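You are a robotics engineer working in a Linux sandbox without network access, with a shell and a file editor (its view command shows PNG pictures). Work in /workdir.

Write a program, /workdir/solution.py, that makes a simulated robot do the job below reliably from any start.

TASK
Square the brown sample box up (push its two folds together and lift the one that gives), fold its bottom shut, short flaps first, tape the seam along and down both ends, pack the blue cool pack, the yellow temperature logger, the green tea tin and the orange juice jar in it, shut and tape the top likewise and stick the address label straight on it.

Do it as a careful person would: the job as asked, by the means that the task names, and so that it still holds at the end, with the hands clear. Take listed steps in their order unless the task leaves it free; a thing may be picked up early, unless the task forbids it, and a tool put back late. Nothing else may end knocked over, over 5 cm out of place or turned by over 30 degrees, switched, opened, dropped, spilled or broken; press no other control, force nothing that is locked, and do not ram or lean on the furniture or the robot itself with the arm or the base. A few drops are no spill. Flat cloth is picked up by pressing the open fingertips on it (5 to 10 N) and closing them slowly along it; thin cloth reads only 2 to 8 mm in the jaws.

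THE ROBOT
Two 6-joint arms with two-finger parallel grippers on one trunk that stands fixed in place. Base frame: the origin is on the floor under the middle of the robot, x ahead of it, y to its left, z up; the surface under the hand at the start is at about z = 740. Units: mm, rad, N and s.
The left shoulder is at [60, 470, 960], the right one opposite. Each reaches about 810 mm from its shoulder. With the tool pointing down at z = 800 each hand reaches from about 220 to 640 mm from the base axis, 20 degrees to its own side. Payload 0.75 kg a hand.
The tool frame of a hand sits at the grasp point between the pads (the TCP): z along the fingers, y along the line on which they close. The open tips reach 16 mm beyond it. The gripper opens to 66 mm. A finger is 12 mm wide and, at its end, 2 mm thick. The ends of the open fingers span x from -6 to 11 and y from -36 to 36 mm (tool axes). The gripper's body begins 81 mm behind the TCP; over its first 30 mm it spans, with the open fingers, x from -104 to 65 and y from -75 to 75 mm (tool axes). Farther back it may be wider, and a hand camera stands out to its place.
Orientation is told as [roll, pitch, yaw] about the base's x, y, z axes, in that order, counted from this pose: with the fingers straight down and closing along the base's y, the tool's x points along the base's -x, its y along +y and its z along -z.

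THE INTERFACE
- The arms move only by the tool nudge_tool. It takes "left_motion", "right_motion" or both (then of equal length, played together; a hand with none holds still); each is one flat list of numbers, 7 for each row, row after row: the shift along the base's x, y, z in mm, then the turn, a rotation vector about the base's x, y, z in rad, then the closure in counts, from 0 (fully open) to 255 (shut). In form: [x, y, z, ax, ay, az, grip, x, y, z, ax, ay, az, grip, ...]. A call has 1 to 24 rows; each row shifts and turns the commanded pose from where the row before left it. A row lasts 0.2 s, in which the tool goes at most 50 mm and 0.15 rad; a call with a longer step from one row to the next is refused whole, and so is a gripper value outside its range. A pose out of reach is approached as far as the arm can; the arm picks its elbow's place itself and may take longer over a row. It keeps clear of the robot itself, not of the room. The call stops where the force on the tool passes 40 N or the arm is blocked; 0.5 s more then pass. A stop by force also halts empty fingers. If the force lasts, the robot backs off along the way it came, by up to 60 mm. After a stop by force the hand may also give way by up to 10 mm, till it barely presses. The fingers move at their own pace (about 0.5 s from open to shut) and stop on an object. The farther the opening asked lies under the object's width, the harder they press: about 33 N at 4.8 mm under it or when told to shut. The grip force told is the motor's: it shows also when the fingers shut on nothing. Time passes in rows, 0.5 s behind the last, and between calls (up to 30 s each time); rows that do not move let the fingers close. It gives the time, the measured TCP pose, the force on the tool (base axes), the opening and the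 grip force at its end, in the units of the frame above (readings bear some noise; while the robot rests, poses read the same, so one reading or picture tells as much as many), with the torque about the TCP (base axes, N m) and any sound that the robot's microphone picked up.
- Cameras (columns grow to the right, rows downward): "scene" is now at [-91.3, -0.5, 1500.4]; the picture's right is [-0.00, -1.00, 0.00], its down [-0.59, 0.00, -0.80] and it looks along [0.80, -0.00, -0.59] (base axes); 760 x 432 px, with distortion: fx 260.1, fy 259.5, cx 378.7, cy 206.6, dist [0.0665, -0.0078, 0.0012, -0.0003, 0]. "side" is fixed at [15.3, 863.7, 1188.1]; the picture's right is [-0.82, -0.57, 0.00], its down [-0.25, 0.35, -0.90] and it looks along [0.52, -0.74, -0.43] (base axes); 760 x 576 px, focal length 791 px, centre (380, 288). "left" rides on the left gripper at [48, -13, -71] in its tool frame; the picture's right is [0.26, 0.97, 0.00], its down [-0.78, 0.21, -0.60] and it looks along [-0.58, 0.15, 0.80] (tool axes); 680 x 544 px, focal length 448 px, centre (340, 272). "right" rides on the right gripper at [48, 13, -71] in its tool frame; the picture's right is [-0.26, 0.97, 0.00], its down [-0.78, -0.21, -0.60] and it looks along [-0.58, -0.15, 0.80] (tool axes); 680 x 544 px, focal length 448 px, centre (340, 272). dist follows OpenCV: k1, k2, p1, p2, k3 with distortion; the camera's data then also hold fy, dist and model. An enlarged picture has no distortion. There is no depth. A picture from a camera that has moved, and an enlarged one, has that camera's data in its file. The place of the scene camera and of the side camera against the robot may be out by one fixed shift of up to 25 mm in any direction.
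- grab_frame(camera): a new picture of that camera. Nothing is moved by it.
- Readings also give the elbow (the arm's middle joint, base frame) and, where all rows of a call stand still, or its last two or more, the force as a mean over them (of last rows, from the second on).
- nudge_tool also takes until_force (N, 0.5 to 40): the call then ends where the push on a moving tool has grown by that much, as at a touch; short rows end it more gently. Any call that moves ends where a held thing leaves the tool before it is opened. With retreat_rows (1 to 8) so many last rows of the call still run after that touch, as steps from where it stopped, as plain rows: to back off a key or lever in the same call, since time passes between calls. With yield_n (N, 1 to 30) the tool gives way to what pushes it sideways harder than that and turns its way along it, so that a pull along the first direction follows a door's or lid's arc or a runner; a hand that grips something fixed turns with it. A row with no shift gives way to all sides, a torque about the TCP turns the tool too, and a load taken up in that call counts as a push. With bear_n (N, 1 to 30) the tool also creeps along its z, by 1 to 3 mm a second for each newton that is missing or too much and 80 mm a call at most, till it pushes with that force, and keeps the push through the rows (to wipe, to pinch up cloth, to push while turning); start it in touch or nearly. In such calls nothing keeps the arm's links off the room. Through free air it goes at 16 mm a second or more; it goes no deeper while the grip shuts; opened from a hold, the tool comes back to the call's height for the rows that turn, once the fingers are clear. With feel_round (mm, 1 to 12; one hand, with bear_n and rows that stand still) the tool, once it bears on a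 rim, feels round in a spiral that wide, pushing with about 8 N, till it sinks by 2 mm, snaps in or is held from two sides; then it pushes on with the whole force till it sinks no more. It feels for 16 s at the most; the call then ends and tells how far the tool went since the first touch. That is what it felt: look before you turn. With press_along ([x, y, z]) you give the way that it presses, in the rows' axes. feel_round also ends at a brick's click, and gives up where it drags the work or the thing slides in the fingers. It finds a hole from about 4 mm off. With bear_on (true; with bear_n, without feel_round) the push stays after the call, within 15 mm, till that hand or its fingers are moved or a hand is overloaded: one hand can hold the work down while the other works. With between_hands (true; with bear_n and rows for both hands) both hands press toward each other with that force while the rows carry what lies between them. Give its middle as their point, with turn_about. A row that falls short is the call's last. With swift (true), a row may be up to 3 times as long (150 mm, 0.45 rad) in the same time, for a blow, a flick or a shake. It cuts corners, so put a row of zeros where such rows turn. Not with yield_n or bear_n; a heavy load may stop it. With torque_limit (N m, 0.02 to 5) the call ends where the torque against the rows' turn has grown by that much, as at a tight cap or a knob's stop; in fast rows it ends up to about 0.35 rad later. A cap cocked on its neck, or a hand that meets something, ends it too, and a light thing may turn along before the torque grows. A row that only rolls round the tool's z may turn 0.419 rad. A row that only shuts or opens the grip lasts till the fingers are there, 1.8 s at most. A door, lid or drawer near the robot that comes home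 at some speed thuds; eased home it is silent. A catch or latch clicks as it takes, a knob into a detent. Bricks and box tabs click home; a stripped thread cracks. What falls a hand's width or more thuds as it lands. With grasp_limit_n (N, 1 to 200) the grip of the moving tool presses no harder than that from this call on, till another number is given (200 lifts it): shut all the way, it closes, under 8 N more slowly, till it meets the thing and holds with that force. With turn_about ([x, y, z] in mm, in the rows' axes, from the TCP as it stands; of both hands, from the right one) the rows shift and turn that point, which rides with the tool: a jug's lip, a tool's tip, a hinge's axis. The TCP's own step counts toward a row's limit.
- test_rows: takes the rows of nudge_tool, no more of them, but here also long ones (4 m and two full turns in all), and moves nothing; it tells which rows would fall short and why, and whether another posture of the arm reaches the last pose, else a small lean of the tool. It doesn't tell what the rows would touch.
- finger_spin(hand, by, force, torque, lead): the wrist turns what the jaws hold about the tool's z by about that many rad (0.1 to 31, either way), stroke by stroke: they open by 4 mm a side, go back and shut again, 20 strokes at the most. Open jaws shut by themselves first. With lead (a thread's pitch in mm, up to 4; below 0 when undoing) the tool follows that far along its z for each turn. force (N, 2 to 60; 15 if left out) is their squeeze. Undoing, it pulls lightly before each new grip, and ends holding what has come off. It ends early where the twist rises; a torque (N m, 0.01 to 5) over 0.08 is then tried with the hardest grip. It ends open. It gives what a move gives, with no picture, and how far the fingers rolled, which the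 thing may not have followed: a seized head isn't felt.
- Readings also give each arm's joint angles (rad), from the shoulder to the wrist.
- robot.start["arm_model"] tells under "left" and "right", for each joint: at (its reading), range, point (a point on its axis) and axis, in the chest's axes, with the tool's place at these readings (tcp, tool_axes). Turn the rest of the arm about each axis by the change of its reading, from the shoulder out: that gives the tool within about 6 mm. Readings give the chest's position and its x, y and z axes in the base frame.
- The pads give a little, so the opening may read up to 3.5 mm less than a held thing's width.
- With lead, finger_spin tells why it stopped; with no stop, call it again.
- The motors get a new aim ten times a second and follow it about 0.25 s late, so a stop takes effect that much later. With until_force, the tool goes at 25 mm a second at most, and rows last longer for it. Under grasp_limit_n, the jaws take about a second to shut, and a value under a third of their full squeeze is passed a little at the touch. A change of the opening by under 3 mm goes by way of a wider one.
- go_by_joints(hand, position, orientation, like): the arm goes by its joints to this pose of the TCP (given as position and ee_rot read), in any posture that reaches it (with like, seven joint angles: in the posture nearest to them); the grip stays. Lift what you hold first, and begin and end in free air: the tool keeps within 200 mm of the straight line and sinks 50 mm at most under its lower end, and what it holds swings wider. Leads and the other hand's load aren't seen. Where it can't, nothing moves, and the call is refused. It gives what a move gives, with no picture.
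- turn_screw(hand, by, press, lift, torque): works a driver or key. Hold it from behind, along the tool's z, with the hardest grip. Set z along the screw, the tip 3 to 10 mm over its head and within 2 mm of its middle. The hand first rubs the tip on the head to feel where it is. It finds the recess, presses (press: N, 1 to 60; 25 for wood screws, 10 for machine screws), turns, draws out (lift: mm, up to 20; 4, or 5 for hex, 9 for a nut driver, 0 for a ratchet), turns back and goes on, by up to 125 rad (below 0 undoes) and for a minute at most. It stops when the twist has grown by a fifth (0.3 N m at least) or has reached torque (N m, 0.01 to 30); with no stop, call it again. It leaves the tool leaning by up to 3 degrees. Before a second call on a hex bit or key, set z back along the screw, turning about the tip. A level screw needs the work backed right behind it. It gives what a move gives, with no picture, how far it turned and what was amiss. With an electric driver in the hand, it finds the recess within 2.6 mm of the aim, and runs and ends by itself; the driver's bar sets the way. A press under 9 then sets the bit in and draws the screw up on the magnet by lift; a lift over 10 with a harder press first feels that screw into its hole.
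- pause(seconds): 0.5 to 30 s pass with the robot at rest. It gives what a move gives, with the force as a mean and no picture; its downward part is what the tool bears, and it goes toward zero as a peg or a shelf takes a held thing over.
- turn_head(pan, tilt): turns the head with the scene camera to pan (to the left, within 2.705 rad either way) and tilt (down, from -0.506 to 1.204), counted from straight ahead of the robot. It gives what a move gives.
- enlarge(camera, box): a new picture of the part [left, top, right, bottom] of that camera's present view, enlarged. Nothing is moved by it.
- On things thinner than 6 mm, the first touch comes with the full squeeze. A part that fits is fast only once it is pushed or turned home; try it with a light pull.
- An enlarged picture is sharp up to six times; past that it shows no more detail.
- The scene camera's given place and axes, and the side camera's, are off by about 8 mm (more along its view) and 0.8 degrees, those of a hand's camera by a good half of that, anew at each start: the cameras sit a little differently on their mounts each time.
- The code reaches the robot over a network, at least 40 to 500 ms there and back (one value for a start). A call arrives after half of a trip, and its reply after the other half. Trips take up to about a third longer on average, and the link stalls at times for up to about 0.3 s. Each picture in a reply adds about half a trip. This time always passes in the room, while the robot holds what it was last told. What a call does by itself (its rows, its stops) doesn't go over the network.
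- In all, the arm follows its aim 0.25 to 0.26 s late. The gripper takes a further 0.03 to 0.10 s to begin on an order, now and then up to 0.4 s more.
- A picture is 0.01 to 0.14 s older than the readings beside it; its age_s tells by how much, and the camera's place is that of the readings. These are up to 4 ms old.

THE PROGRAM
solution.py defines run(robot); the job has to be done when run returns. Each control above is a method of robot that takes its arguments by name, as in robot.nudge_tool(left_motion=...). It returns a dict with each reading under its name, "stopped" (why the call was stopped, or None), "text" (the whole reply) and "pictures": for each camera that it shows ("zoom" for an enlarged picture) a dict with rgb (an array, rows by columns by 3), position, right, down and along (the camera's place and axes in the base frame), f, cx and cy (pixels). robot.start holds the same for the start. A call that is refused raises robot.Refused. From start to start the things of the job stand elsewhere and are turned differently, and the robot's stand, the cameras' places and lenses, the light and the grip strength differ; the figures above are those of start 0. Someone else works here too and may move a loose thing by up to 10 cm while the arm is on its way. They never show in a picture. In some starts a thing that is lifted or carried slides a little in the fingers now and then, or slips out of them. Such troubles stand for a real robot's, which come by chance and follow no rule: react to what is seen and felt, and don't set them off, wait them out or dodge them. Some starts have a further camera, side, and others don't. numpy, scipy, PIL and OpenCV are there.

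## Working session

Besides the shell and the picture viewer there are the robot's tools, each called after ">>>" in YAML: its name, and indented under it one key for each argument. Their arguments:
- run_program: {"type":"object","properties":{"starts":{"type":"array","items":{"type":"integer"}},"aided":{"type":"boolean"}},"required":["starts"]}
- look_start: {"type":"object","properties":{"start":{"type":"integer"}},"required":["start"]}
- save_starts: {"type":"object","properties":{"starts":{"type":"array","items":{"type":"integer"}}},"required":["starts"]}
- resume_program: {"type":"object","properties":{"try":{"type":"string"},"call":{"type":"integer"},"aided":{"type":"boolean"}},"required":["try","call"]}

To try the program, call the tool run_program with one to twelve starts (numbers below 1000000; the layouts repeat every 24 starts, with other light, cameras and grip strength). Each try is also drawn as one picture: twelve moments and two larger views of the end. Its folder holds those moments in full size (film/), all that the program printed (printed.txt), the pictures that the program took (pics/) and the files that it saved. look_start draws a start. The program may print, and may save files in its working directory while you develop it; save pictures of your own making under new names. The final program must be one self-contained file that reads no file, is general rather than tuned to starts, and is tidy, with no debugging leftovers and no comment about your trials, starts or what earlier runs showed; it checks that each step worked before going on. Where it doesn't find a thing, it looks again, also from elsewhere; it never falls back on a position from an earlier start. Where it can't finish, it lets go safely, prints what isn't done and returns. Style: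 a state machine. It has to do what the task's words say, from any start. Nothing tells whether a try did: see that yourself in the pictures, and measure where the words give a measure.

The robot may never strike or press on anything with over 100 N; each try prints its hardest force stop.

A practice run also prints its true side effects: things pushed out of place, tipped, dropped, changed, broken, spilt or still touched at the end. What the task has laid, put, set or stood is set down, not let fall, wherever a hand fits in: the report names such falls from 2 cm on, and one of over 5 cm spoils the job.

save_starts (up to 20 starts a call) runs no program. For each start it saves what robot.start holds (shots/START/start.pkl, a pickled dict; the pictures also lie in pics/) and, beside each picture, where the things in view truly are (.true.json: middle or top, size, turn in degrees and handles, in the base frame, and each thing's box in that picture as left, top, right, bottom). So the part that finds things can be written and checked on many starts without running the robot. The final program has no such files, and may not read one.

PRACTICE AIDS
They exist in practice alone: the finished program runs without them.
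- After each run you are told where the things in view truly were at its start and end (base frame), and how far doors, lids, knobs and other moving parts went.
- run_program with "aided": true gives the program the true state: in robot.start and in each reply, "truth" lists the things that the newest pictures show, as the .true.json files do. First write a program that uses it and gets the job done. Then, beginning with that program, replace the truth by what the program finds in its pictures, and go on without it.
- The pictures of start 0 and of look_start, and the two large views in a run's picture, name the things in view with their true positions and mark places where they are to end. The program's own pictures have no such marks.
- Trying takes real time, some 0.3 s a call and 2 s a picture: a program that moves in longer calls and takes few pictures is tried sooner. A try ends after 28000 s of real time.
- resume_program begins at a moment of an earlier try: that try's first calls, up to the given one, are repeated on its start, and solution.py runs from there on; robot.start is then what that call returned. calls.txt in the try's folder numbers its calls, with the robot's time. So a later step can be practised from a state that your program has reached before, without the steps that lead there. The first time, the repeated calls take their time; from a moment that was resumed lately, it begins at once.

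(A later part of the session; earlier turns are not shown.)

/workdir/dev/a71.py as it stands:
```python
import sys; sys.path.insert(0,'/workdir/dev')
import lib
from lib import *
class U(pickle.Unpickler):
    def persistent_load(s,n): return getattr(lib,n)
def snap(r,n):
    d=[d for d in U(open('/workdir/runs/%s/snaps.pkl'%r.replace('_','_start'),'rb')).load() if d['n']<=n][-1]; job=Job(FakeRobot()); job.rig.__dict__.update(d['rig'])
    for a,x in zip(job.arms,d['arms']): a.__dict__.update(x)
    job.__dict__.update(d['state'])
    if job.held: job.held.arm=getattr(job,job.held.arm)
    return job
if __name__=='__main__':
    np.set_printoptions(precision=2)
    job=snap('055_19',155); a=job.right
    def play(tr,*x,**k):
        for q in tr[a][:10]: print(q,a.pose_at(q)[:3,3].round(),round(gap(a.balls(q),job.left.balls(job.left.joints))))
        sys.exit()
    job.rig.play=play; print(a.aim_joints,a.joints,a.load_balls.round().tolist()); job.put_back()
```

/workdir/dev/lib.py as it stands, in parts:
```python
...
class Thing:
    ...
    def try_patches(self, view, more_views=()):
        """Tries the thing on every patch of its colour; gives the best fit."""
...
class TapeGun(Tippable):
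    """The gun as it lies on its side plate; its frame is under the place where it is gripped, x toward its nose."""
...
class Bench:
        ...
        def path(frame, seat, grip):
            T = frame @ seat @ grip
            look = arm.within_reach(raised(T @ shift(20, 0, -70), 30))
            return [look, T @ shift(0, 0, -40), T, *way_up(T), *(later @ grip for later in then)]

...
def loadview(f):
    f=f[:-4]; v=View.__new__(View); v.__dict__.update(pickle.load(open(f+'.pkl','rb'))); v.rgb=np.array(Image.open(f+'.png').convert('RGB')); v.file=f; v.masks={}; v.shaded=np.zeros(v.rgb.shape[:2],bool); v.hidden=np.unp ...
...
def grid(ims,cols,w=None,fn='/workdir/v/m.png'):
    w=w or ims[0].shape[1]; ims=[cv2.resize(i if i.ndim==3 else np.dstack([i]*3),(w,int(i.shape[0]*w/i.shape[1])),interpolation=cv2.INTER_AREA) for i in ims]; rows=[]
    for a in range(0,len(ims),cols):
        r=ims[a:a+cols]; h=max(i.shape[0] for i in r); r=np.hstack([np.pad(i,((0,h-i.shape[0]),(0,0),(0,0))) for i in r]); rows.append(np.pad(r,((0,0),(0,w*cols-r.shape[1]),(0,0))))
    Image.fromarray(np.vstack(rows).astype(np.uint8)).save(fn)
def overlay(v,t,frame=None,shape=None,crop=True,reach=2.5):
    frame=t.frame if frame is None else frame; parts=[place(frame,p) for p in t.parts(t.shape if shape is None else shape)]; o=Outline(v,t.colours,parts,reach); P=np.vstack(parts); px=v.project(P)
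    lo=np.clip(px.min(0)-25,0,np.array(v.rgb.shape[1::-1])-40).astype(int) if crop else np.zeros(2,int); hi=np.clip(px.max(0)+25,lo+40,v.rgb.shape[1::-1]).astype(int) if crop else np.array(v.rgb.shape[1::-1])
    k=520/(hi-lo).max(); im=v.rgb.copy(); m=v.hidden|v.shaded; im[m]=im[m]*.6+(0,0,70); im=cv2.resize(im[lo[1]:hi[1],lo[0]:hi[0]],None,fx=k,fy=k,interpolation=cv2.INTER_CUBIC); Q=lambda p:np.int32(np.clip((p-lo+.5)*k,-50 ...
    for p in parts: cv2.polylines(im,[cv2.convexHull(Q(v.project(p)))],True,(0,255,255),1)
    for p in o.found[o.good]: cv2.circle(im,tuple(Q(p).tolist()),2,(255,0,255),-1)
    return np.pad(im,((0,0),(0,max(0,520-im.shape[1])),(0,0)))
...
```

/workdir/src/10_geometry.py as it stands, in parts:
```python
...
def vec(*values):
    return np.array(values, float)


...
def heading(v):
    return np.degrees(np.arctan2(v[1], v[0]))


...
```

```bash
cd /workdir && sed -n 481,960p src/60_job.py
```

```text
    def stand_up(self):
        self.carry(standing_up, self.station(), 50)
        self.box.stage, self.box.shape, self.box.play = "bottom", vec(88, 0, 0, 0, 0), vec(10, 0, 0, 0, 0)
        return "check_stance"

    def check_stance(self):
        """Sees whether the open box lies flat, lies square or stands, and goes on from there."""
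        box, fits = self.box, []
        self.hands_away()
        view = self.masked(self.close_up(box.points(), 150), box)
        for box.stage in ("lying", "bottom"):
            box.shape, box.play = vec(88, 0, 0, 0, 0), vec(10 if box.stage == "bottom" else 20, 0, 0, 0, 0)
            fits.append((box.spot(view), box.stage, box.play))
        fit, box.stage, box.play = max(fits, key=lambda stance: stance[0][0])
        if not self.accept(box, fit):
            self.search(box)
        if box.stage == "bottom":
            self.to_do.pop(0)
            return "fold_short_flaps"
        return "stand_up" if box.shape[0] > 73 else "square_up" if box.shape[0] > 20 else "make_room"

    def fold_short_flaps(self):
        """Folds them far past level, so that they lie level once they have sprung back."""
        box = self.box
        self.bring_box(40)
        self.left.opening = self.right.opening = 20
        paths = self.approach(lambda sign: [raised(on_short_flap(box.centre, sign, -35), 50)]
                              + [on_short_flap(box.centre, sign, angle) for angle in range(-20, 171, 10)])
        self.follow(paths, 1, 2, free=True)
        self.follow(paths, 2, speed=70)
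        self.rig.move({arm: path[:11:-1] + [raised(path[10], 100)] for arm, path in paths.items()})
        box.shape[3:], box.play[3:] = 88, 0
        return "fold_long_flaps"

    def fold_long_flaps(self):
        box = self.box
        self.bring_box(slanted=True)
        view = self.masked(self.close_up(box.points(), 60), box)
        if max(box.stands_out(view, flap, 0) for flap in (3, 4)) > 0.7 and self.tries() < 3:
            raise Trouble("a short flap still stands up")
        self.left.opening = self.right.opening = 0
        angles = np.linspace(box.shape[1:3].min() - 18, 90, 14)
        paths = self.approach(lambda sign: [raised(on_long_flap(box.centre, sign, angles[0] - 20), 60)]
                              + [on_long_flap(box.centre, sign, angle) for angle in angles])
        self.follow(paths, 1, 2, free=True)
        for first, last in ((2, 10), (10, None)):
            self.follow(paths, first, last, speed=60)
            if max(np.linalg.norm(arm.trail()) for arm in self.arms) > 32:
                raise Trouble("a long flap does not go down")
        self.rig.press({arm: -7 * Z for arm in self.arms})
        self.left.push = self.right.push = np.zeros(3)
        self.rig.move({arm: path[:7:-1] + [raised(path[6], 70)] for arm, path in paths.items()}, speed=70)
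        box.shape[1:3], box.play[1:3] = 47, 20
        return "hold_shut"

    def hold_shut(self):
        box, left = self.box, self.left
        left.opening, box.shape[1:3] = OPENING, np.minimum(box.shape[1:3], 62)
        self.swing({self.right: rest_pose(self.right)})
        paths = self.approach(lambda sign: [astride_seam(box.top, height) for height in (110, 80, 4)], [left])
        self.follow(paths, 1, 2, free=True)
        self.rig.settle(left)
        self.follow(paths, 2, speed=50)
        self.rig.press({left: -14 * Z})
        self.rig.press({left: -np.interp(np.linalg.norm(left.force), (26, 34), (14, 11)) * Z})      # well under the force stop
        box.shape[:], box.play[:] = 90, 0
        view = self.masked(self.close_up(box.points()), box)
        fit = box.track(view)
        if abs(left.trail()[2]) > 14 or not (fit[0] > 0.65 and self.accept(box, fit) or box.shows_in(view)):
            raise Trouble("the flaps are not shut under my hand")
        box.play[1:3] = 25
        return "take_gun"

    def lift_gun(self, then=()):
        def way_up(T):
            return max((on_edge(T, aside) for aside in (0, 10, 20, 30)),
                       key=lambda way: min(self.clearance([way[0], *between(*way[:2], 3)], self.neighbours(self.gun)), 14))

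        if not self.held:
            seats = [turn(X, lean, GUN_GRIP[:3, 3]) for lean in range(0, 19, 2)]
            self.pick(self.right, self.gun, seats, [GUN_GRIP @ turn(Y, tilt) for tilt in (0, 5, 10)], 22, 50, way_up, then)
            self.lift(GUN_WEIGHT, [GUN_NOSE])

    def take_gun(self):
        self.lift_gun([gun_at(self.box.top, *stop) for stop in TAPING_COURSE])
        return "check_gun"

    def check_gun(self):
        def course(grip, lean=0):
            return [gun_at(self.box.top, *stop, lean) @ grip for stop in TAPING_COURSE]

        def keeps_wrist_bent(lean):
            track = self.right.track(finely(course(self.held.grip, lean)), self.right.aim_joints)
            return np.abs(track[:, 4]).min() > 0.2 and np.abs(track[:, 3]).max() < JOINT_HIGH[3]

        self.swing({self.right: course(self.held.first_grip)})
        self.held.check()
        sits_well = self.see_gun_in_hand() and self.held.has_stayed(14, 16 if self.tries() % 3 == 1 else 22)
        self.lean = next(filter(keeps_wrist_bent, range(0, 18, 2)), 18)
        if sits_well and self.lean < 14 or self.tries() % 3 == 0:
            return "tape"
        self.put_back()
        return "take_gun"

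    def roller(self, drooping=False):
        """Where the gun's roller is: along the seam and over it. A nose that is held back or droops pries the jaws apart."""
        grip, angle = self.held.grip, np.interp(self.right.width - self.held.width, (0.3, 0.7, 1.5, 4), (0, 4, 7, 14))
        twisted = turn(Z, -angle if drooping else angle, grip[:3, 3])
        return place(inverse(self.box.top) @ self.right.now @ inverse(grip) @ twisted, ROLLER)[::2]

    def roll(self, *stops, push=(0, 0), **options):
        """Leads the roller through stops (along the seam, over it, the handle's slope), pushing along and up."""
        self.right.push = self.box.top[:3, ::2] @ push
        self.rig.move({self.right: [gun_at(self.box.top, *stop, self.lean) @ self.held.grip for stop in stops]}, **options)
        self.held.check()
        if self.right.width > self.held.width + 5.5:
            raise Trouble("the tape gun is caught and pries my fingers open")

    def roll_on(self, stop, way, mark, **options):
        """Leads the roller to a stop and on along a way, till it has got to a mark in spite of what holds it back."""
        stop = np.array(stop, float)
        for _ in range(5):
            self.roll(stop, speed=40, **options)
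            short = (mark - self.roller(drooping=stop[2] < 45)) @ way
            if short < 0:
                return stop
            stop[:2] += vec(*way) * (short + 3)
        raise Trouble("the tape gun is caught")

    def first_slope(self):
        """How flat the handle can lie at the far wall, where a sign may stand behind it or a thing under the hand."""
        def has_room(slope):
            gun = gun_at(self.box.top, -160, -40, slope)
            return (all(sign.distance(place(gun, (-108, 0, 30))) > 35 for sign in self.signs)
                    and self.clearance([gun @ self.held.grip], self.neighbours()) > 0)

        return next(filter(has_room, range(148, 124, -2)), 124)

    def last_slope(self):
        """How flat the handle can lie at the near wall, where the robot keeps the hand off its plate."""
        def height_of_hand(slope):
            q = self.right.joints_for(gun_at(self.box.top, OFF_END, -42, slope) @ self.held.grip, self.right.aim_joints)
            return place(self.right.command_for(q, 0), -95 * Z)[2]

        return next((slope for slope in range(6, 30) if height_of_hand(slope) > 934), 30)

    def tape(self):
        box, rig, left, right = self.box, self.rig, self.left, self.right
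        right.push_point = place(inverse(self.held.grip), ROLLER)
        box.frame = box.frame @ shift((4, 0, -4)[self.tries() % 3], 0, 0)       # a further strip is aimed a little aside
        for slope in range(self.first_slope(), 115, -8):
            self.roll((-160, -40, slope), free=True)
            if right.trail()[2] < 12:
                break
        rig.settle(right, within=2.5)
        self.held.width = right.width
        self.roll((-OFF_END, -40, slope), speed=40)
        rig.press({right: 7 * box.top[:3, 0]})
        height = self.roll_on((3 - OFF_END, 0, slope + 10), (0, 1), -12, push=(7, 0))[1]
        self.roll((-OFF_END, max(height, 28), slope - 8), (-OFF_END, 28, 105), speed=50)
        along = self.roll_on((-103, 28, 88), (1, 0), -111)[0]
        self.roll((along, 12, 85), push=(0, -5), speed=30)
        self.roll((-70, 12, 85), push=(1, -5), speed=50)
        self.roll((-15, 12, 80), push=(1, -5), speed=50)
        self.held.grip = shift(14 - self.roller()[1], 0, 0) @ self.held.grip    # the box's top tells where the roller is
        left.push = np.zeros(3)
        rig.move({left: [raised(left.goal, 40), shift(0, 80, 110) @ left.goal]}, speed=80)
        beside = beside_seam(box.top, -10, 68)
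        self.swing({left: [raised(beside, 46), beside]})
        rig.move({left: beside}, speed=50)
        rig.press({left: -12 * Z})
        self.roll((95, 12, 66), push=(0, -5), speed=40)
        self.press_next(beside_seam(box.top, -45, 30), 12)      # lest the push on the near wall turn the box
        self.roll_on((128, 12, 66), (1, 0), 113, push=(0, -5))
        slope = self.last_slope()
        height = self.roll_on((OFF_END + 5, 12, slope - 10), (0, -1), -13, free=True)[1]
        self.roll((OFF_END - 1, height, slope - 10), speed=30)
        rig.press({right: -7 * box.top[:3, 0], left: 3 * box.top[:3, 0] - 14 * Z})
        self.roll((OFF_END - 5, height - 30, slope), push=(-7, 0), speed=40)
        self.roll((OFF_END - 3, height - 30, 58), push=(-4, 0))
        self.roll((OFF_END + 25, -25, 58), (175, 60, 65), (150, 100, 75), speed=70)
        left.push = np.zeros(3)
        rig.move({left: shift(0, 40, 90) @ left.goal})
        return "return_gun"

    def return_gun(self):
        """Puts the gun back, and sees whether it lies as it did."""
        gun = self.gun
        if self.held:
            self.put_back()
        self.hands_away()
        self.box.shape[1:3] = 70
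        self.see(self.box)
        if gun.astray and self.tries() % 5:
            self.see(gun)
            gun.astray = not gun.is_home()
            if gun.astray:
                return "topple_gun" if gun.shape[0] % 180 else "fetch_gun"
        return "check_tape"

    def topple_gun(self):
        """Tips the gun that stands on edge over on its plate, with the fingertips against the top of its roll."""
        gun, right = self.gun, self.right
        own = gun.frame @ gun.seat(gun.shape)
        top = place(own, ROLL) + 32 * Z
        outward = unit((top - right.shoulder) * (1, 1, 0))
        path = [tips(pose(top), aside * own[:3, 2] + up * Z, outward - 2 * Z, np.cross(Z, outward))
                for aside, up in ((55, 80), (55, 0), (-25, -12), (-15, 80))]
        right.opening = 0
        self.swing({right: path})
        self.follow({right: path}, 1, speed=50)
        return "return_gun"

    def fetch_gun(self):
        """Lifts the gun by its tail till it hangs, whichever side was up, and lays it down over its nose in its place."""
        gun, right = self.gun, self.right
        grip = tail_grip(180 - gun.shape[0])
        self.pick(right, gun, [gun.seat(gun.shape)], [grip, grip @ HALF_TURN], 22, 50, lambda T: [right.within_reach(raised(T, 380))])
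        rolled = inverse(grip) @ self.held.grip
        self.held.grip = tail_grip(70 if gun.shape[0] else 100) @ rolled
        self.lift(GUN_WEIGHT, [GUN_NOSE])
        way = [gun.home @ turn(Y, dip, 195 * X) @ tail_grip(180 - 1.55 * dip) @ rolled for dip in range(0, 71, 14)]
        gun.shape = vec(0)
        self.lower_home(way + [right.within_reach(raised(way[-1], 100))])
        return "return_gun"

    def taped_along(self):
        """Sees at which places the seam on top, and then the near end wall, are taped."""
        view = self.close_up(self.box.points())
        return (tape_contrast(view, self.box.top, range(-110, 111, 20)) > 0.15,
                tape_contrast(view, self.box.end_wall(0), (12, 31, 50)) > 0.15)

    def check_tape(self):
        """The tape is to run all along the seam and well down both ends."""
        box = self.box
        if self.taped_along()[0].mean() < 0.5:
            raise Trouble("the seam is not taped")
        box.shape[:], box.play[:] = 90, 0
        self.see(box)
        seam, near = self.taped_along()
        eyes = place(box.top, [(-270, 130, 100), (-230, 150, 100), (-260, 70, 120)])
        far = tape_contrast(self.look_from(self.right, eyes, place(box.end_wall(180), 25 * X)), box.end_wall(180), (12, 31, 50)) > 0.15
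        self.hands_away()
        depth = 3 if self.tries("tape") == 1 else 2
        if not all([*seam, *near[:depth], *far[:depth]]):
            raise Trouble("the tape has gaps")
        self.to_do.pop(0)
        return "turn_over" if box.stage == "bottom" else "take_label"

    def turn_over(self):
        self.bring_box()
        self.carry(turning_over, self.station())
        return "check_turned"

    def check_turned(self):
        self.hands_away()
        self.see(self.box)
        if self.taped_along()[0].mean() > 0.7:
            return "turn_over"
        self.box.stage, self.box.shape, self.box.play = "top", vec(90, 0, 0, 0, 0), vec(4, 5, 5, 5, 5)
        self.see(self.box)
        return "spread_flaps"

    def spread_flaps(self):
        """Bends the long flaps outward to let the hand in."""
        box = self.box
        self.bring_box(60)
        self.left.opening = self.right.opening = 0
        paths = self.approach(lambda sign: [raised(inside_long_flap(box.centre, sign, 10), 70)]
                              + [inside_long_flap(box.centre, sign, angle) for angle in range(10, -81, -10)])
        self.follow(paths, 1, 2, free=True)
        self.follow(paths, 2, speed=60)
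        self.rig.move({arm: path[:2:-1] + path[:1] for arm, path in paths.items()}, speed=90)
        box.shape[1:3], box.play[1:3] = -30, 20
        self.hands_away()
        self.see(box)
        return "pack" if box.stage == "top" and self.packed < len(self.goods) else "fold_short_flaps"

    def pack(self):
        box, left = self.box, self.left
        thing, (across, height, yaw, *how, width, weight) = self.goods[self.packed], PACKING[self.packed]

        def spot(over=0.0, spread=1.0):
            return box.centre @ shift(across * spread, 0, FLOOR + height + over) @ turn(Z, yaw)

        def sinks(over, spread):
            self.rig.move({left: spot(over, spread) @ grip}, speed=50)
            return left.now[2, 3] < left.goal[2, 3] + 8

        if left.ease([spot(over) @ item_grip(*how) for over in (130, -5)])[0] < 0.1:
            self.bring_box(15)
            self.hands_away()
        self.pick(left, thing, [turn(Z, angle) for angle in range(0, 360, thing.period)], [item_grip(*how)], width, OPENING)
        self.lift(weight)
        grip = self.held.grip
        self.approach(lambda sign: [shift(0, 70, 0) @ spot(195 - height) @ grip, spot() @ grip], [left])
        above = spot(75, 0.85) @ grip
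        self.rig.move({left: [shift(0, 15, 55) @ above, above]}, free=True)
        self.rig.settle(left)
        for spread in (1, 1.08, 1.16):
            self.rig.move({left: [raised(left.goal, max(spot(55)[2, 3] - (left.goal @ inverse(grip))[2, 3], 0)), spot(55, spread) @ grip]}, speed=50)
            if sinks(28, spread) and sinks(10, spread):
                break
        else:
            raise Trouble("the %s does not go down into the box" % thing.name)
        self.set_down(spot(0, spread) @ grip)
        self.rig.move({left: [shift(0, 15, 100) @ left.goal, shift(0, 70, 180) @ left.goal]})
        return "check_packed"

    def check_packed(self):
        thing, centre = self.goods[self.packed], self.box.centre
        self.left.opening = OPENING
        views = (self.look_from(self.left, place(centre, [(x, y, 300) for y in (30, 70)]), place(centre, (x, 0, FLOOR))) for x in (0, -50, 50))
        if not any(areas_in_box(view, centre)[self.packed] > 300 for view in views):
            self.mislay(thing)
            raise Trouble("the %s is not in the box" % thing.name)
        self.loose = [other for other in self.loose if other is not thing]
        self.packed += 1
        self.to_do.pop(0)
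        return "pack" if self.packed < len(self.goods) else "fold_short_flaps"

    def set_upright(self):
        """Stands a vessel up that has fallen over. One that cannot be gripped from its top is first laid another way round."""
        def merit(frame):
            poses = [frame @ grip for grip in [held.grip] + ([] if from_top else grips[:1])]
            return min(self.handiness(left, thing, [raised(T, 110), T @ shift(0, 0, -40), T]) for T in poses)

        left, thing, (*_, width, weight) = self.left, self.goods[self.packed], PACKING[self.packed]
        self.see(thing)
        if len(thing.stances()) > 1:
            views = self.close_up(thing.points()), self.look_from(left, thing.frame[:3, 3] + [(0, 70, 290), (-80, 70, 280)], thing.frame[:3, 3])
            self.accept(thing, thing.spot(*(self.masked(view, thing) for view in views)))
            self.hands_away()
        if not thing.shape.any():
            return "pack"
        grips = [shift(4, 0, 0) @ item_grip(28, lean) @ turn(Z, roll)
                 for lean, roll in ((38, 180), (53, 0), (85, 0), (85, 180), (120, 0), (135, 180))]
        thing.way_home = None
        self.pick(left, thing, [thing.seat(thing.shape)], grips, width, OPENING)
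        self.lift(weight)
        held, from_top = self.held, self.held.grip[2, 2] < -0.4
        homes = [other.home for other in self.goods if other.way_home]
        home = max((on_table(*T[:2, 3], yaw) @ (np.eye(4) if from_top else thing.seat(thing.shape))
                    for T in homes for yaw in range(0, 360, 30)), key=merit)
        thing.way_home, thing.shape = [home, *straight_up(home)], thing.shape * (not from_top)
        self.put_back()
        thing.way_home = None
        self.hands_away()
        return "set_upright"

    def label_spot(self, height=0.0):
        """Where the label is aimed: it lands a little short and turned."""
        return self.box.centre @ LABEL_PLACE @ shift(2, 6, height) @ turn(Z, 2)

    def on_label(self, x, y, height):
        return tips(self.label_spot() @ shift(x, y, height) @ turn(Z, 20), (0, 0, 0), (0, -cos(52), -sin(52)), X)

    def take_label(self):
        label = self.label
        if heading(self.box.frame[:, 0]) > 57:          # the right wrist would be straight over the box
            self.carry(shifting, on_table(*self.box.frame[:2, 3], 46))
            self.hands_away()
        self.pick(self.right, label, [np.eye(4)], [label_grip(bearing) for bearing in (45, 60, 75, 90)], 4, 44,
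                  then=[self.label_spot(over - LABEL_HEIGHT) for over in (110, 0)])
        self.rig.move({self.right: [label.frame @ shift(-back, 0, up) @ self.held.grip for back, up in ((15, 15), (30, 130))]}, speed=50)
        return "lay_label"

    def label_askew(self):
        """How far the hanging label has turned in the fingers, as the left hand's camera sees it."""
        hand, grip = self.right.now, self.held.grip
        guess = hand @ turn(X, 35, TIP) @ inverse(grip) @ turn(Y, 12, grip[:3, 3])
        agreement, frame, _ = self.label.fit([self.rig.hand_view(self.left)], guess, (16, 12, 6, 6, 10, 15), (24, 16, 10, 6, 4))
        slant = np.interp(heading(grip[:, 2]), (45, 60, 90), (13, 11, 0))       # of its short sides, when it hangs from a corner
        askew = wrap(heading(frame[:, 1]) - heading((hand @ inverse(grip))[:, 1])) - slant
        return askew if agreement > 0.7 and 3 < abs(askew) < 25 else 0.0

    def lay_label(self):
        """Lowers the label on the box, pins it with the left hand and draws the right fingers out."""
        rig, left, right = self.rig, self.left, self.right
        grip = shift(0, 0, -LABEL_HEIGHT) @ self.held.grip
        left.opening = 50
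        self.approach(lambda sign: [self.on_label(-70, 85, 115), self.on_label(20, 5, 0)] if sign > 0
                      else [self.label_spot(over) @ grip for over in (110, 0)])
        if self.glance(self.label):
            raise Slip("the label has stayed on its feeder")
        rig.move({right: self.label_spot(100) @ grip}, free=True)
        grip = turn(Z, -0.75 * self.label_askew(), grip[:3, 3]) @ grip
        rig.move({right: self.label_spot(90) @ grip}, free=True)
        rig.settle(right)
        self.unload()
        rig.move({right: self.label_spot(4) @ grip}, speed=40)
        rig.move({left: [self.on_label(20, 5, 30), self.on_label(20, 5, 4)]}, speed=70)
        rig.press({left: -10 * Z})
        rig.jaws({right: 10}, 5)
        rig.move({right: pose(-55 * unit(right.goal[:3, 2] * (1, 1, 0))) @ right.goal}, speed=30)
        rig.move({right: raised(right.goal, 90)})
        self.swing({right: rest_pose(right)})
        for x, y in ((-20, -22), (-20, 22), (20, 22), (20, -22)):
            self.press_next(self.on_label(x, y, 4), 7)
        left.push = np.zeros(3)
        rig.move({left: raised(left.goal, 80)})
        return "check_label"

    def check_label(self):
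        if self.held:
            return "lay_label"
        self.hands_away()
        self.see(self.box)
        guess = self.box.centre @ LABEL_PLACE @ shift(0, 0, -LABEL_HEIGHT)
        agreement, frame, _ = self.label.fit([self.close_up(self.box.points(), 0)], guess, reaches=(30, 16, 8, 4))
        if agreement < 0.5:
            self.mislay(self.label)
            raise Trouble("the label is not on the box")
        if abs(heading((inverse(guess) @ frame)[:, 0])) < 8:
            self.to_do.pop(0)
        return "finish"

    def finish(self):
        if self.to_do:
            self.let_go()
        if self.held:
            self.attempt(self.lay_down)
            self.let_go()
        if self.gun.astray and not (self.attempt(self.glance, self.gun) and self.gun.is_home()):
            self.to_do.append("put the tape gun back in its place")
        print("Not done: " + ", ".join(self.to_do) if self.to_do else "The parcel is done.")
        return "done"

    def ease_off(self, arm):
        """Takes a hand off what it touches and up."""
        away = -2 * arm.push
        if self.held and self.held.arm is arm and self.held.thing is self.gun:
            away = 15 * unit((arm.goal - self.box.frame)[:3, 3] * (1, 1, 0))
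        if not (self.held and self.held.arm is arm):
            arm.opening = min(arm.width + 10, OPENING)
        back, arm.push = pose(away) @ arm.goal, np.zeros(3)
        self.rig.move({arm: [back, arm.within_reach(raised(back, np.clip(1040 - back[2, 3], 70, 170)))]}, speed=70)

    def let_go(self):
        """Eases the hands off, puts back what is held, save the sticky label, and takes the hands out of the way."""
        for arm in self.arms[::-1]:
            self.attempt(self.ease_off, arm)
        if self.held and self.held.thing is not self.label:
            self.attempt(self.put_back)
        if not self.held:
            self.attempt(self.hands_away)

    def attempt(self, action, *arguments):
        """Gives what the action gives, or None if it runs into trouble."""
        try:
            return action(*arguments)
        except (Trouble, ValueError, LookupError, cv2.error) as trouble:
            print("Trouble in %s: %s" % (action.__name__, trouble))
            if isinstance(trouble, Slip) and self.held:
                self.mislay(self.held.thing)
                self.unload()
            return None

    def tries(self, state=None):
        """How often a state, by default the present one, has been entered for the present step of the job."""
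        return self.visits[state or self.state, len(self.to_do)]

    def advance(self):
        """Runs the present state and goes on to the next."""
        self.visits[self.state, len(self.to_do)] += 1
        if self.tries() > MOST_TRIES[self.state]:
            self.state = "finish"
        following = self.attempt(getattr(self, self.state))
        if following is None:
            self.let_go()
        self.state = following or FALLBACK.get(self.state, self.state)


def run(robot):
    job = Job(robot)
    while job.state != "done":
        job.advance()
```

```bash
cd /workdir && cat > dev/a100.py <<'E'
import sys; sys.path.insert(0,'/workdir/dev')
from a71 import *
g=TapeGun(); g.astray=True; ims=[]
v=loadview('/workdir/runs/076_start138/views/0254_head.png')
ims.append(v.rgb.copy())
for s in (90,270):
    g.shape=vec(s); r=g.try_patches(v,()); print(s,r[0],r[1][:3,3],heading(r[1][:,0])); ims.append(overlay(v,g,r[1],r[2]))
grid(ims,3,520)
E
python3 dev/a100.py; ls runs/076_start138/views | tail -20; tail -30 runs/076_start138/printed.txt | cut -c1-200
```

```text
90 0.37777777777777777 [ 492.  -302.7  740. ] -30.108369859231196
270 0.6216216216216216 [ 486.2 -299.2  740. ] -29.42171979513972
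0410_head.pkl
0410_head.png
0412_head.pkl
0412_head.png
0414_left.pkl
0414_left.png
0416_left.pkl
0416_left.png
0418_left.pkl
0418_left.png
0420_left.pkl
0420_left.png
0423_right.pkl
0423_right.png
0425_right.pkl
0425_right.png
0427_right.pkl
0427_right.png
0429_right.pkl
0429_right.png
drop 0.0 175 [ 487.7 -317.5  937.6] -> None None None
175 Trouble in check_gun: test
  q5=-4.83 at 18/20 g/take_gun/lift_gun/lift/move [350. -41.  52.]
202 Trouble in take_gun: the right arm does not reach
drop 0.25 244 [ 524.  -312.2  981.4] -> [554.0, -341.0, 895.0] -31.0 90
244 Trouble in check_gun: test
274 Trouble in hold_shut: I cannot find the tape gun
300 Trouble in hold_shut: I cannot find the tape gun
326 Trouble in hold_shut: I cannot find the tape gun
352 Trouble in hold_shut: I cannot find the tape gun
378 Trouble in hold_shut: I cannot find the tape gun
404 Trouble in hold_shut: I cannot find the tape gun
430 Trouble in hold_shut: I cannot find the tape gun
EXC too many troubles
ended in hold_shut bottom call 433
real 345 cpu 34
```

View /workdir/v/m.png

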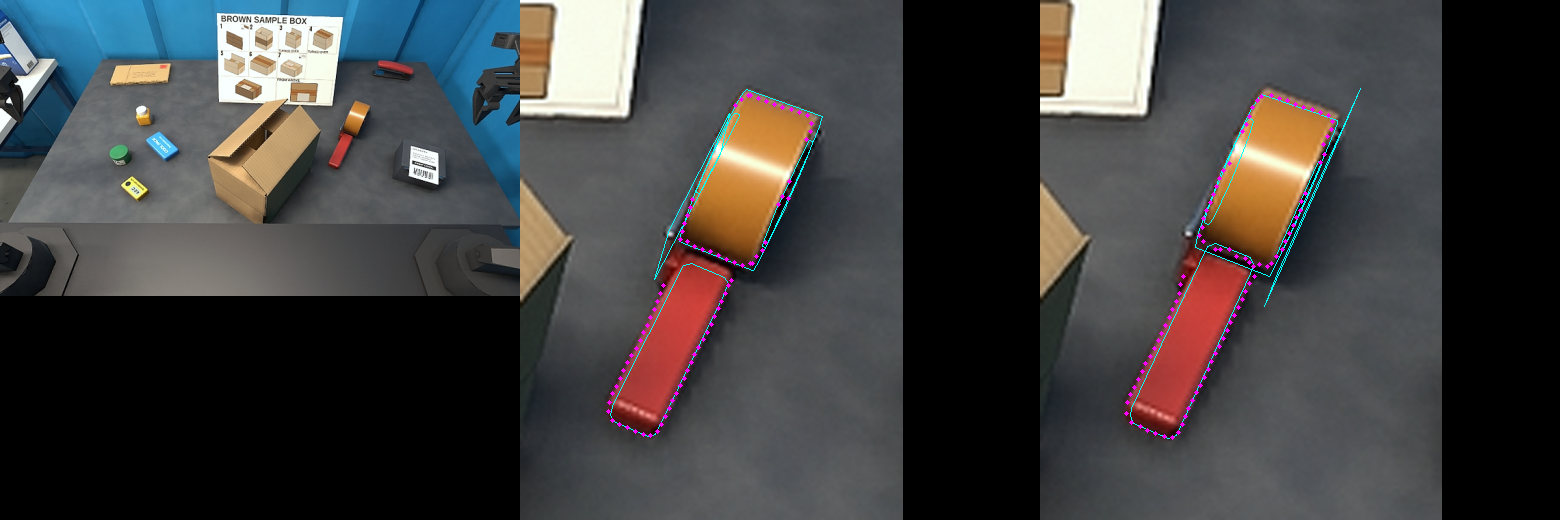

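```bash
cd /workdir && ./b dev/job.py && timeout 560 ./dryall 2>&1 | cut -c1-170 | tail -40
```

```text
0 jumps 0 The parcel is done. ended in done top call 476 TQ r square_up l far 10.5; r tape b near 10.4; r tape t far 10.3; dry ok 476 calls 852 s
1 jumps 1 The parcel is done. ended in done top call 489 TQ r tape b far 10.6; r tape b near 10.4; r tape t far 10.8; r tape t near 10.7; dry ok 489 calls 891 s
2 jumps 0 ROOM tape gun 147 0 ROOM temperature logger 15 54 ROOM tape gun 132 4 The parcel is done. ended in done top call 485 TQ r tape b far 10.6; r tape t far 10.5; dr
3 jumps 0 ROOM tape gun 57 -0 ROOM tape gun 69 4 The parcel is done. ended in done top call 488 TQ r tape b far 10.3; r tape b near 10.3; r tape t far 11.4; dry ok 488 ca
4 jumps 0 q2=0.20 at 5/9 attempt/g/tape/press_next/move [397. -48. 54.] 136 Trouble in tape: the left arm does not reach EXC too many troubles ended in return_gun bottom 
11 jumps 0 ROOM tape gun 51 -1 The parcel is done. ended in done top call 510 TQ r tape t far 10.8; dry ok 510 calls 929 s
14 jumps 1 ROOM tape gun 21 55 ROOM tape gun 29 59 The parcel is done. ended in done top call 501 TQ r tape b far 10.4; r tape b near 10.8; r tape t far 10.7; r tape t ne
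15 jumps 0 The parcel is done. ended in done top call 488 TQ r tape b far 10.9; r tape t far 11.0; dry ok 488 calls 886 s
```

```bash
cd /workdir && cat dev/job.py | cut -c1-260
```

```text
_tc,_so,_tr,_att=tape_contrast,Box.stands_out,Arm.trail,Job.attempt; TROUBLES=[]
def tape_contrast(v,f,p):
    if DRY: return np.ones(len(p))*(STATE['state']!='check_turned')
    r=_tc(v,f,p); note('  M',STATE['rig'].n,'tape' if v.joints is not None else 'strip',(r*10).round().astype(int)); return r
_ab=areas_in_box
def areas_in_box(*a): r=[999]*4 if DRY else _ab(*a); note('  M',STATE['rig'].n,'in box',[int(x) for x in r]); return r
def _x(s,*a): r=0 if DRY else _so(s,*a); note('  M',STATE['rig'].n,'short flap %.2f'%r); return r
def _y(s): r=_tr(s)*(not DRY); note('  M',STATE['rig'].n,'trail',r); return r
def _z(s,f,*a):
    def g(*a):
        try: return f(*a)
        except Exception as e:
            TROUBLES.append(e); note('  T',s.rig.n,f.__name__,e); print(s.rig.n,end=' ')
            if not isinstance(e,Trouble): print([(x.name,x.lineno) for x in traceback.extract_tb(e.__traceback__)[1:]])
            if isinstance(e,Trouble): e.args=(str(e).split(';')[0].replace(' (the readings are from after the stop)',''),)
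            raise
    g.__name__=f.__name__; return _att(s,g,*a)
Box.stands_out,Arm.trail,Job.attempt=_x,_y,_z
MAXT=9; STOP=None; FITS=[]
def name_of(t): return next((n for n in TRUTH if n.endswith(t.name)),None)
def flaps(): return ' '.join(f"{''.join(w[0] for w in n.split())}={t['now']:.0f}" for n,t in sorted(TRUTH.items()) if 'now' in t and (abs(t['now'])>.5))
def vs_truth(job,t,frame):
    if 'gauge' not in STATE or not TRUTH: return ''
    g=STATE['gauge']
    if t is job.box:
        I=inverse(t.centre)@g
        return ' '.join(f"{n[0]}{n[1]}{place(I,TRUTH[n]['centre'])}" for n in('brown sample box','back wall','left wall','right wall') if n in TRUTH)+' '+flaps()
    n=name_of(t)
    if not n: return 'no truth'
    x=TRUTH[n]; c=place(inverse(frame)@g,x['centre'])
    if t is job.gun: return f"true off {c-(ROLL+(-36.8,-10,-1))} {place(inverse(frame)@g,x['handles'][0])-ROLL-(-130.6,-26.6,-1)} tilt {x['tilt']}"
    return f"true off {c} yaw {wrap(x['yaw']+heading(g[:,0])-heading(frame[:,0]),90):.1f} tilt {x['tilt']}"
_fit=Thing.fit
def _f(s,views,guess,*a,**k):
    if DRY: return (0. if s.name=='address label' and STATE['state']=='lay_label' else 1.),guess,s.shape
    r=_fit(s,views,guess,*a,**k)
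    if STATE['state']=='check_label' and s.name!='box': print('label q %.1f'%r[0],six(inverse(guess)@r[1])[[0,1,5]])
    if STATE['state']=='lay_label' and len(a)==2: h=STATE['held']; b=heading(h.grip[:,2]); print('hang q %.2f b %.0f askew %.1f'%(r[0],b,wrap(heading(r[1][:,1])-heading((h.arm.now@inverse(h.grip))[:,1]))-np.interp(b,(45,60,90),(13,11,0))))
    if not k or k.get('reaches')==s.reaches or ('dice' in k or k.get('reaches')==s.reaches[-3:]) and r[0]>s.last: s.last=r[0]; FITS.append(dict(n=STATE['rig'].n,state=STATE['state'],name=s.name,views=[getattr(v,'tag',None) for v in views],shaded=[np.packbits(v
    return r
Thing.fit=_f; Thing.last=0
def _si(s,view):
    q=s.fit([view],s.frame,(8,8,0,0,0,6),(8,5))[0]; note('  M',STATE['rig'].n,'shows',s.name.replace('tape','the'),'%.2f'%q,vs_truth(type('J',(),dict(box=None,gun=STATE['gun'])),s,s.frame)); return q>s.glimpse
Thing.shows_in=_si
_keep=keep
def keep(view,tag): _keep(view,tag); view.tag=tag
_see,_held,_roll,_cal=Bench.glance,Bench.see_gun_in_hand,Job.roll,calibrate
def _s(s,t,arm=None,**k):
    d=_see(s,t,arm,**k); note(' ',s.rig.n,'see',t.name,'q %.2f %s'%(t.last,'' if d else 'LOST'),t.frame[:2,3],'%.1f'%heading(t.frame[:,0]),t.shape if len(t.shape) else '',vs_truth(s,t,t.frame)); return d
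def _h(s,*a):
    g=s.held.grip; r=_held(s,*a); h=s.held; note(' ',s.rig.n,'held',h.thing.name,'q %.2f'%r,six(g@inverse(h.grip)),'w',h.arm.width,vs_truth(s,h.thing,h.arm.now@inverse(h.grip))); return r
def _r(s,*a,**k): _roll(s,*a,**k); note('   ',s.rig.n,'roll',np.array(a[-1]),k.get('push',''),'->',place(inverse(s.box.top)@s.right.now@inverse(s.held.grip),ROLLER),'w',s.right.width,'q4 %.2f'%s.right.joints[4])
_press=Rig.press
def _pr(s,f):
    _press(s,f); note('   ',s.n,'press',*[f"{a.side[0]} {np.linalg.norm(a.push):.0f}N off {place(a.now,a.push_point)-place(a.goal,a.push_point)} F {a.force}" for a in f])
Bench.glance,Bench.see_gun_in_hand,Job.roll,Rig.press=_s,_h,_r,_pr
_reach=Arm.reach
def _re(s,poses,near):
    try: return _reach(s,poses,near)
    except Trouble:
        t=s.track(poses,near); m=np.minimum(t-JOINT_LOW,JOINT_HIGH-t)+SHORTFALL; i,j=np.unravel_index(m.argmin(),m.shape); b=STATE['box'].frame
        print('  q%d=%.2f at %d/%d'%(j,t[i,j],i,len(t)),'/'.join(f.name for f in traceback.extract_stack()[-6:-1]),b is not None and np.r_[b[:2,3],heading(b[:,0])].round()); raise
Arm.reach=_re
def six(T): return np.r_[T[:3,3],np.degrees(rotvec_of(T[:3,:3]))]
def make_job(rig):
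    job=Job(rig.robot if rig.robot.start['time_s']==0 else type('R',(),dict(start=pickle.load(open('/workdir/shots/3/start.pkl','rb')))))
    Thing.way_home=None; Thing.astray=False
    if 'loose' in STATE: STATE.setdefault('packed',sum(t not in STATE['loose'] for t in STATE['goods']))
    for k,v in job.__dict__.items(): STATE.setdefault(k,v)
    for t in (STATE['box'],STATE['gun'],STATE['gun'].handle,STATE['label'],*STATE['goods']):
        if 'period' in t.__dict__:
            t.symmetry=t.__dict__.pop('period')
            if t in STATE['goods'][2:]: t.__class__=Vessel; t.shape,t.play=vec(0),vec(0)
    if not len(STATE['gun'].shape): g=STATE['gun']; g.shape,g.play=vec(0),vec(0); g.colours.append(None)
    STATE.update(rig=rig,left=rig.left,right=rig.right,arms=rig.arms); job.__dict__=STATE; return job
def dry_world(job):
    def spot(s,*view):
        n=name_of(s)
        if s is job.box: return .9+.1*(s.stage=='bottom'),s.frame,s.shape
        if n is None: return 1.,job.box.frame@shift(0,-420,0),s.shape
        x=TRUTH[n]; F=on_table(*x['centre'][:2],x['yaw']+90*(s is job.label)); return 1.,F@shift(-44,-15.6,0) if s is job.gun else F,s.shape
    c=Bench.carry; dice=np.random.default_rng()
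    def carry(s,*a): c(s,*a); s.box.frame=s.box.frame@twist(dice.uniform(-1,1,6)*(9,9,0,0,0,3.5))@turn(Z,-1.2*s.packed*(a[1][1,0]>.5))
    Bench.carry=carry; Box.spot=Thing.spot=spot; j=Rig.jaws; p=Bench.pick
    def pick(s,arm,t,seats,grips,width,*a,**k): s.rig.robot.floor={arm.side:width}; return p(s,arm,t,seats,grips,width,*a,**k)
    Bench.pick=pick
def start_hook(job): pass
def main(rig,S,tag):
    job=make_job(rig); T0=dict(TRUTH)
    if DRY: dry_world(job)
    start_hook(job)
    try:
        while job.state not in('done',STOP):
            note('==',job.state,job.box.stage,'call',rig.n,'t',round(rig.t),'cpu %.0f'%time.process_time()); old=job.state
            job.advance()
            if len(TROUBLES)>MAXT*(not DRY): print('EXC too many troubles'); break
            if old=='survey' and 'left wall' in T0: STATE['gauge']=job.box.frame@shift(0,35,0)@inverse(on_table(*T0['left wall']['centre'][:2],T0['inside']['yaw']+90)); note('gauge',six(STATE['gauge']))
            rig.call('pause',seconds=0.5); _snap(rig)
    finally: print('ended in',job.state,job.box.stage,'call',rig.n,*(['TQ',*('%s %s %s %s %.1f;'%(*k,v) for k,v in TQ.items())] if TQ else [])); pickle.dump(FITS,open('fits.pkl','wb'))
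def tq(a,q):
    elbow,wrist,axes,tool=a.links(q); hand=pose(wrist+HAND*tool[:,2],tool)@a.mirror
    t=lambda f,at: np.cross(at-SHOULDER,f)@axes[1]/1000
    return t(-7.8*Z,SHOULDER+about_z(q[0])@about_y(q[1])@vec(20.7,0,226.5))+t(-7.2*Z,elbow+.63*(wrist-elbow))+t(-6.9*Z,wrist+tool@vec(-20,0,100))+t(-a.load[0]*Z,place(hand,a.load[1]))+t(-place(a.mirror,a.pushing),place(hand,a.push_point))
TQ={}; _rt=Arm.row_to
def _rw(a,q):
    if q[1]<a.aim_joints[1]-.004 and 'box' in STATE:
        t=tq(a,q); k=(a.side[0],STATE['state'],STATE['box'].stage[0],'near' if q[0]>1 else 'far')
        if t>TQ.get(k,10.2): TQ[k]=round(float(t),1)
    return _rt(a,q)
Arm.row_to=_rw
_fp=Bench.finds_in_place
def _fip(s,t,goals,arm=None):
    if arm:
        p=goals[arm]; c=s.clearance(finely(p[:4]),Thing.blocks(s.box)),s.clearance(p[1:3],s.neighbours(t)); note('  M',s.rig.n,'room',t.name,'box %.0f others %.0f ease %.2f'%(*c,arm.ease(p)[0]))
        if DRY and (c[0]<30 or c[1]<5): print('ROOM',t.name,'%.0f %.0f'%c)
    return _fp(s,t,goals,arm)
Bench.finds_in_place=_fip
```

```bash
cd /workdir && cat src/55_paths.py
```

```text
# ---------------------------------------------------------------- where the hands go

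SLIDE = 135.0                   # how far the box is slid to the right while it is squared
OFF_END = END + 12              # where the middle of the gun's roller is while it rolls on an end wall
GUN_GRIP = aim((5, 0, 31), -Z, -Y)


def tips(frame, at, along, closing, point=TIP):
    """The tool pose that puts a point of the fingertips at a place given in `frame`."""
    return frame @ aim(at, along, closing) @ pose(-point)


def raised(T, height):
    return shift(0, 0, height) @ T


def on_flat_box(frame, sign, height=0.0):
    return tips(frame, (-20, sign * 150 - WIDTH / 2, 11 + height), (sin(15), 0, -cos(15)), Y)


def on_fold(frame, sign, angle, back=0.0):
    """A hand on the lying box when its corners have opened to `angle`.

    The left fingertips stand on the table and lean so that their corners meet the middle of the fold. The right
    hand has one finger behind its fold and the other just over the box.
    """
    frame = frame @ shift(0, sign * back, 0)
    if sign < 0:
        return on_right_wall(frame, angle, np.interp(angle, (2, 90, 132), (170, 161, 155)), np.interp(angle, (108, 132), (80, 66)))
    steep = min(65, 130 - angle)
    at = (0, LENGTH / 2 + 1, 10 * cos(steep) + np.interp(angle, (30, 45, 60), (0, 4, 10)))
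    return tips(frame, at, (0, -cos(steep), -sin(steep)), X, vec(-1.3, 0, 16))


def on_right_wall(frame, angle, out=155.0, steep=66.0):
    off = np.interp(angle, (2, 90), (8, 4))
    at = (0, -LENGTH / 2 - out * cos(angle) - off * sin(angle), 3.7 + out * sin(angle) - off * cos(angle))
    return tips(frame, at, (0, cos(steep), -sin(steep)), Y, vec(4, -33, 16))


def on_end(sign, height, roll, lean):
    """Fingertips on an end wall, in the box's axes. At no roll they stand side by side and a lean points them down."""
    return tips(shift(0, sign * END, height) @ turn(Y, roll), (0, 0, 0), (0, -sign * cos(lean), -sin(lean)), sign * X)


def standing_up(box, sign, station):
    """This and the next two give a list of the box's poses on its way, each with a hand's hold on it."""
    lifted, upright = raised(box.centre, 90), raised(station, HALF_TUBE - 1)
    poses = [box.centre, lifted, *between(lifted, raised(upright, 40), 3), upright]
    return [(B, on_end(sign, 0, 60, lean)) for B, lean in zip(poses, (28, 28, 20, 12, 4, 4))]    # aslant they keep it square


def shifting(box, sign, station):
    """The box is lifted while it stands on its flaps, and slid once it stands on its bottom."""
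    lift, height, roll, lean = (15, 8, 230, -52) if box.stage == "bottom" else (0, 25, 220, -65)
    first, last = box.centre, station @ box.middle(box.shape)
    poses = [first, raised(first, lift), *between(raised(first, lift), raised(last, lift), 3), raised(last, -1)]
    return [(B, on_end(1, height, roll, lean) if sign > 0 else on_end(-1, height - 3, -54, 54)) for B in poses]


def turning_over(box, sign, station):
    poses = [box.centre] + [raised(station, 178) @ turn(Y, angle) for angle in range(0, -181, -30)]
    poses.append(raised(poses[-1], TOP - 179))
    return [(B, on_end(sign, -15, 180, lean)) for B, lean in zip(poses, (-35, -35, -15, 0, 0, 0, 15, 35, 35))]


def flap_point(hinge, angle, length, off):
    """How far out and up a point beside a flap's outer face lies when the flap is folded in by `angle`."""
    return hinge[0] - length * sin(angle) + off * cos(angle), hinge[1] + length * cos(angle) + off * sin(angle)


def on_short_flap(centre, sign, angle):
    out, up = flap_point(SHORT_HINGE, angle, 70, 3)
    steep = np.interp(angle, (0, 90, 150), (50, 70, 90))
    return tips(centre, (0, sign * (out - 2), up), (0, -sign * cos(steep), -sin(steep)), -sign * X, vec(-1.3, 0, 16))


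def on_long_flap(centre, sign, angle):
    out, up = flap_point(LONG_HINGE, angle, np.interp(angle, (40, 90), (68, 62)), 6)
    return tips(centre @ shift(sign * out, 0, up) @ turn(Z, 25), (0, 0, 0), (-sign * cos(52), 0, -sin(52)), sign * Y)


def inside_long_flap(centre, sign, angle):
    out, up = flap_point(LONG_HINGE, angle, 62, -6)
    return tips(centre, (sign * out, sign * 10, up), (sign * np.interp(-angle, (0, 60), (0, 0.3)), -sign * 0.5, -0.87), sign * X)


def astride_seam(top, height):
    return tips(top, (40, 0, height), (-cos(55), 0, -sin(55)), Y)


def beside_seam(top, along, aside):
    return tips(top @ shift(along, -aside, 4) @ turn(Z, 14), (0, 0, 0), (0, cos(45), -sin(45)), -X)


def gun_at(top, along, height, slope, lean=0.0):
    """The gun's frame with its roller over the seam and its handle rising by `slope` from the way it goes.

    Where the handle lies flat it veers toward the shoulder, which cannot lift the gun at full stretch, and the gun is
    canted to keep the hand off the robot's plate. Where it is steep the gun is aimed a little aside, as the wrist gives,
    and may be made to lean.
    """
    nose, cant = vec(-cos(slope), 0, -sin(slope)), turn(X, np.interp(slope, (30, 60), (14, 0)), (0, 0, -22))
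    aside, veer = np.interp(slope, (66, 80), (0, 6)), turn(Y, np.interp(slope, (30, 60, 100, 125), (9, lean, lean, 9)))
    return top @ cant @ pose((along, aside, height), np.column_stack([nose, np.cross(Y, nose), Y])) @ veer @ pose(-ROLLER)


def on_edge(T, aside):
    """The way up with the gun. Hanging flat it would swivel in the fingers, so it is rolled on edge on its nose."""
    level = pose(T[:3, 3]) @ turn(Z, heading(T[:, 0]))
    grip = turn(X, np.degrees(np.arcsin(T[2, 1]))) @ inverse(level) @ T
    return [level @ shift(0, aside + more, height) @ turn(Z, yaw) @ turn(X, roll) @ turn(Z, -dip) @ grip
            for roll, dip, yaw, more, height in ((30, 0, 0, 0, 13), (58, 18, -3, 15, 66), (73, 18, -22, 15, 150))]


def tail_grip(swivel):
    """A grip on the end of the gun's handle, from the side of its plate before the gun has swivelled in the fingers."""
    return aim((-85, 0, 30), (sin(swivel), 0, cos(swivel)), -Y)


def straight_up(T):
    return [raised(T, 110)]


def item_grip(height, lean):
    return aim((0, 0, height), (-sin(lean), 0, -cos(lean)), -Y)


def label_grip(bearing):
    """A pinch on the label's overhanging corner, clear of the feeder's edge."""
    at = (np.interp(bearing, (45, 90), (-42, -50)), -21, LABEL_HEIGHT)
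    return tips(np.eye(4), at, (cos(35) * cos(bearing), cos(35) * sin(bearing), -sin(35)), Z)
```

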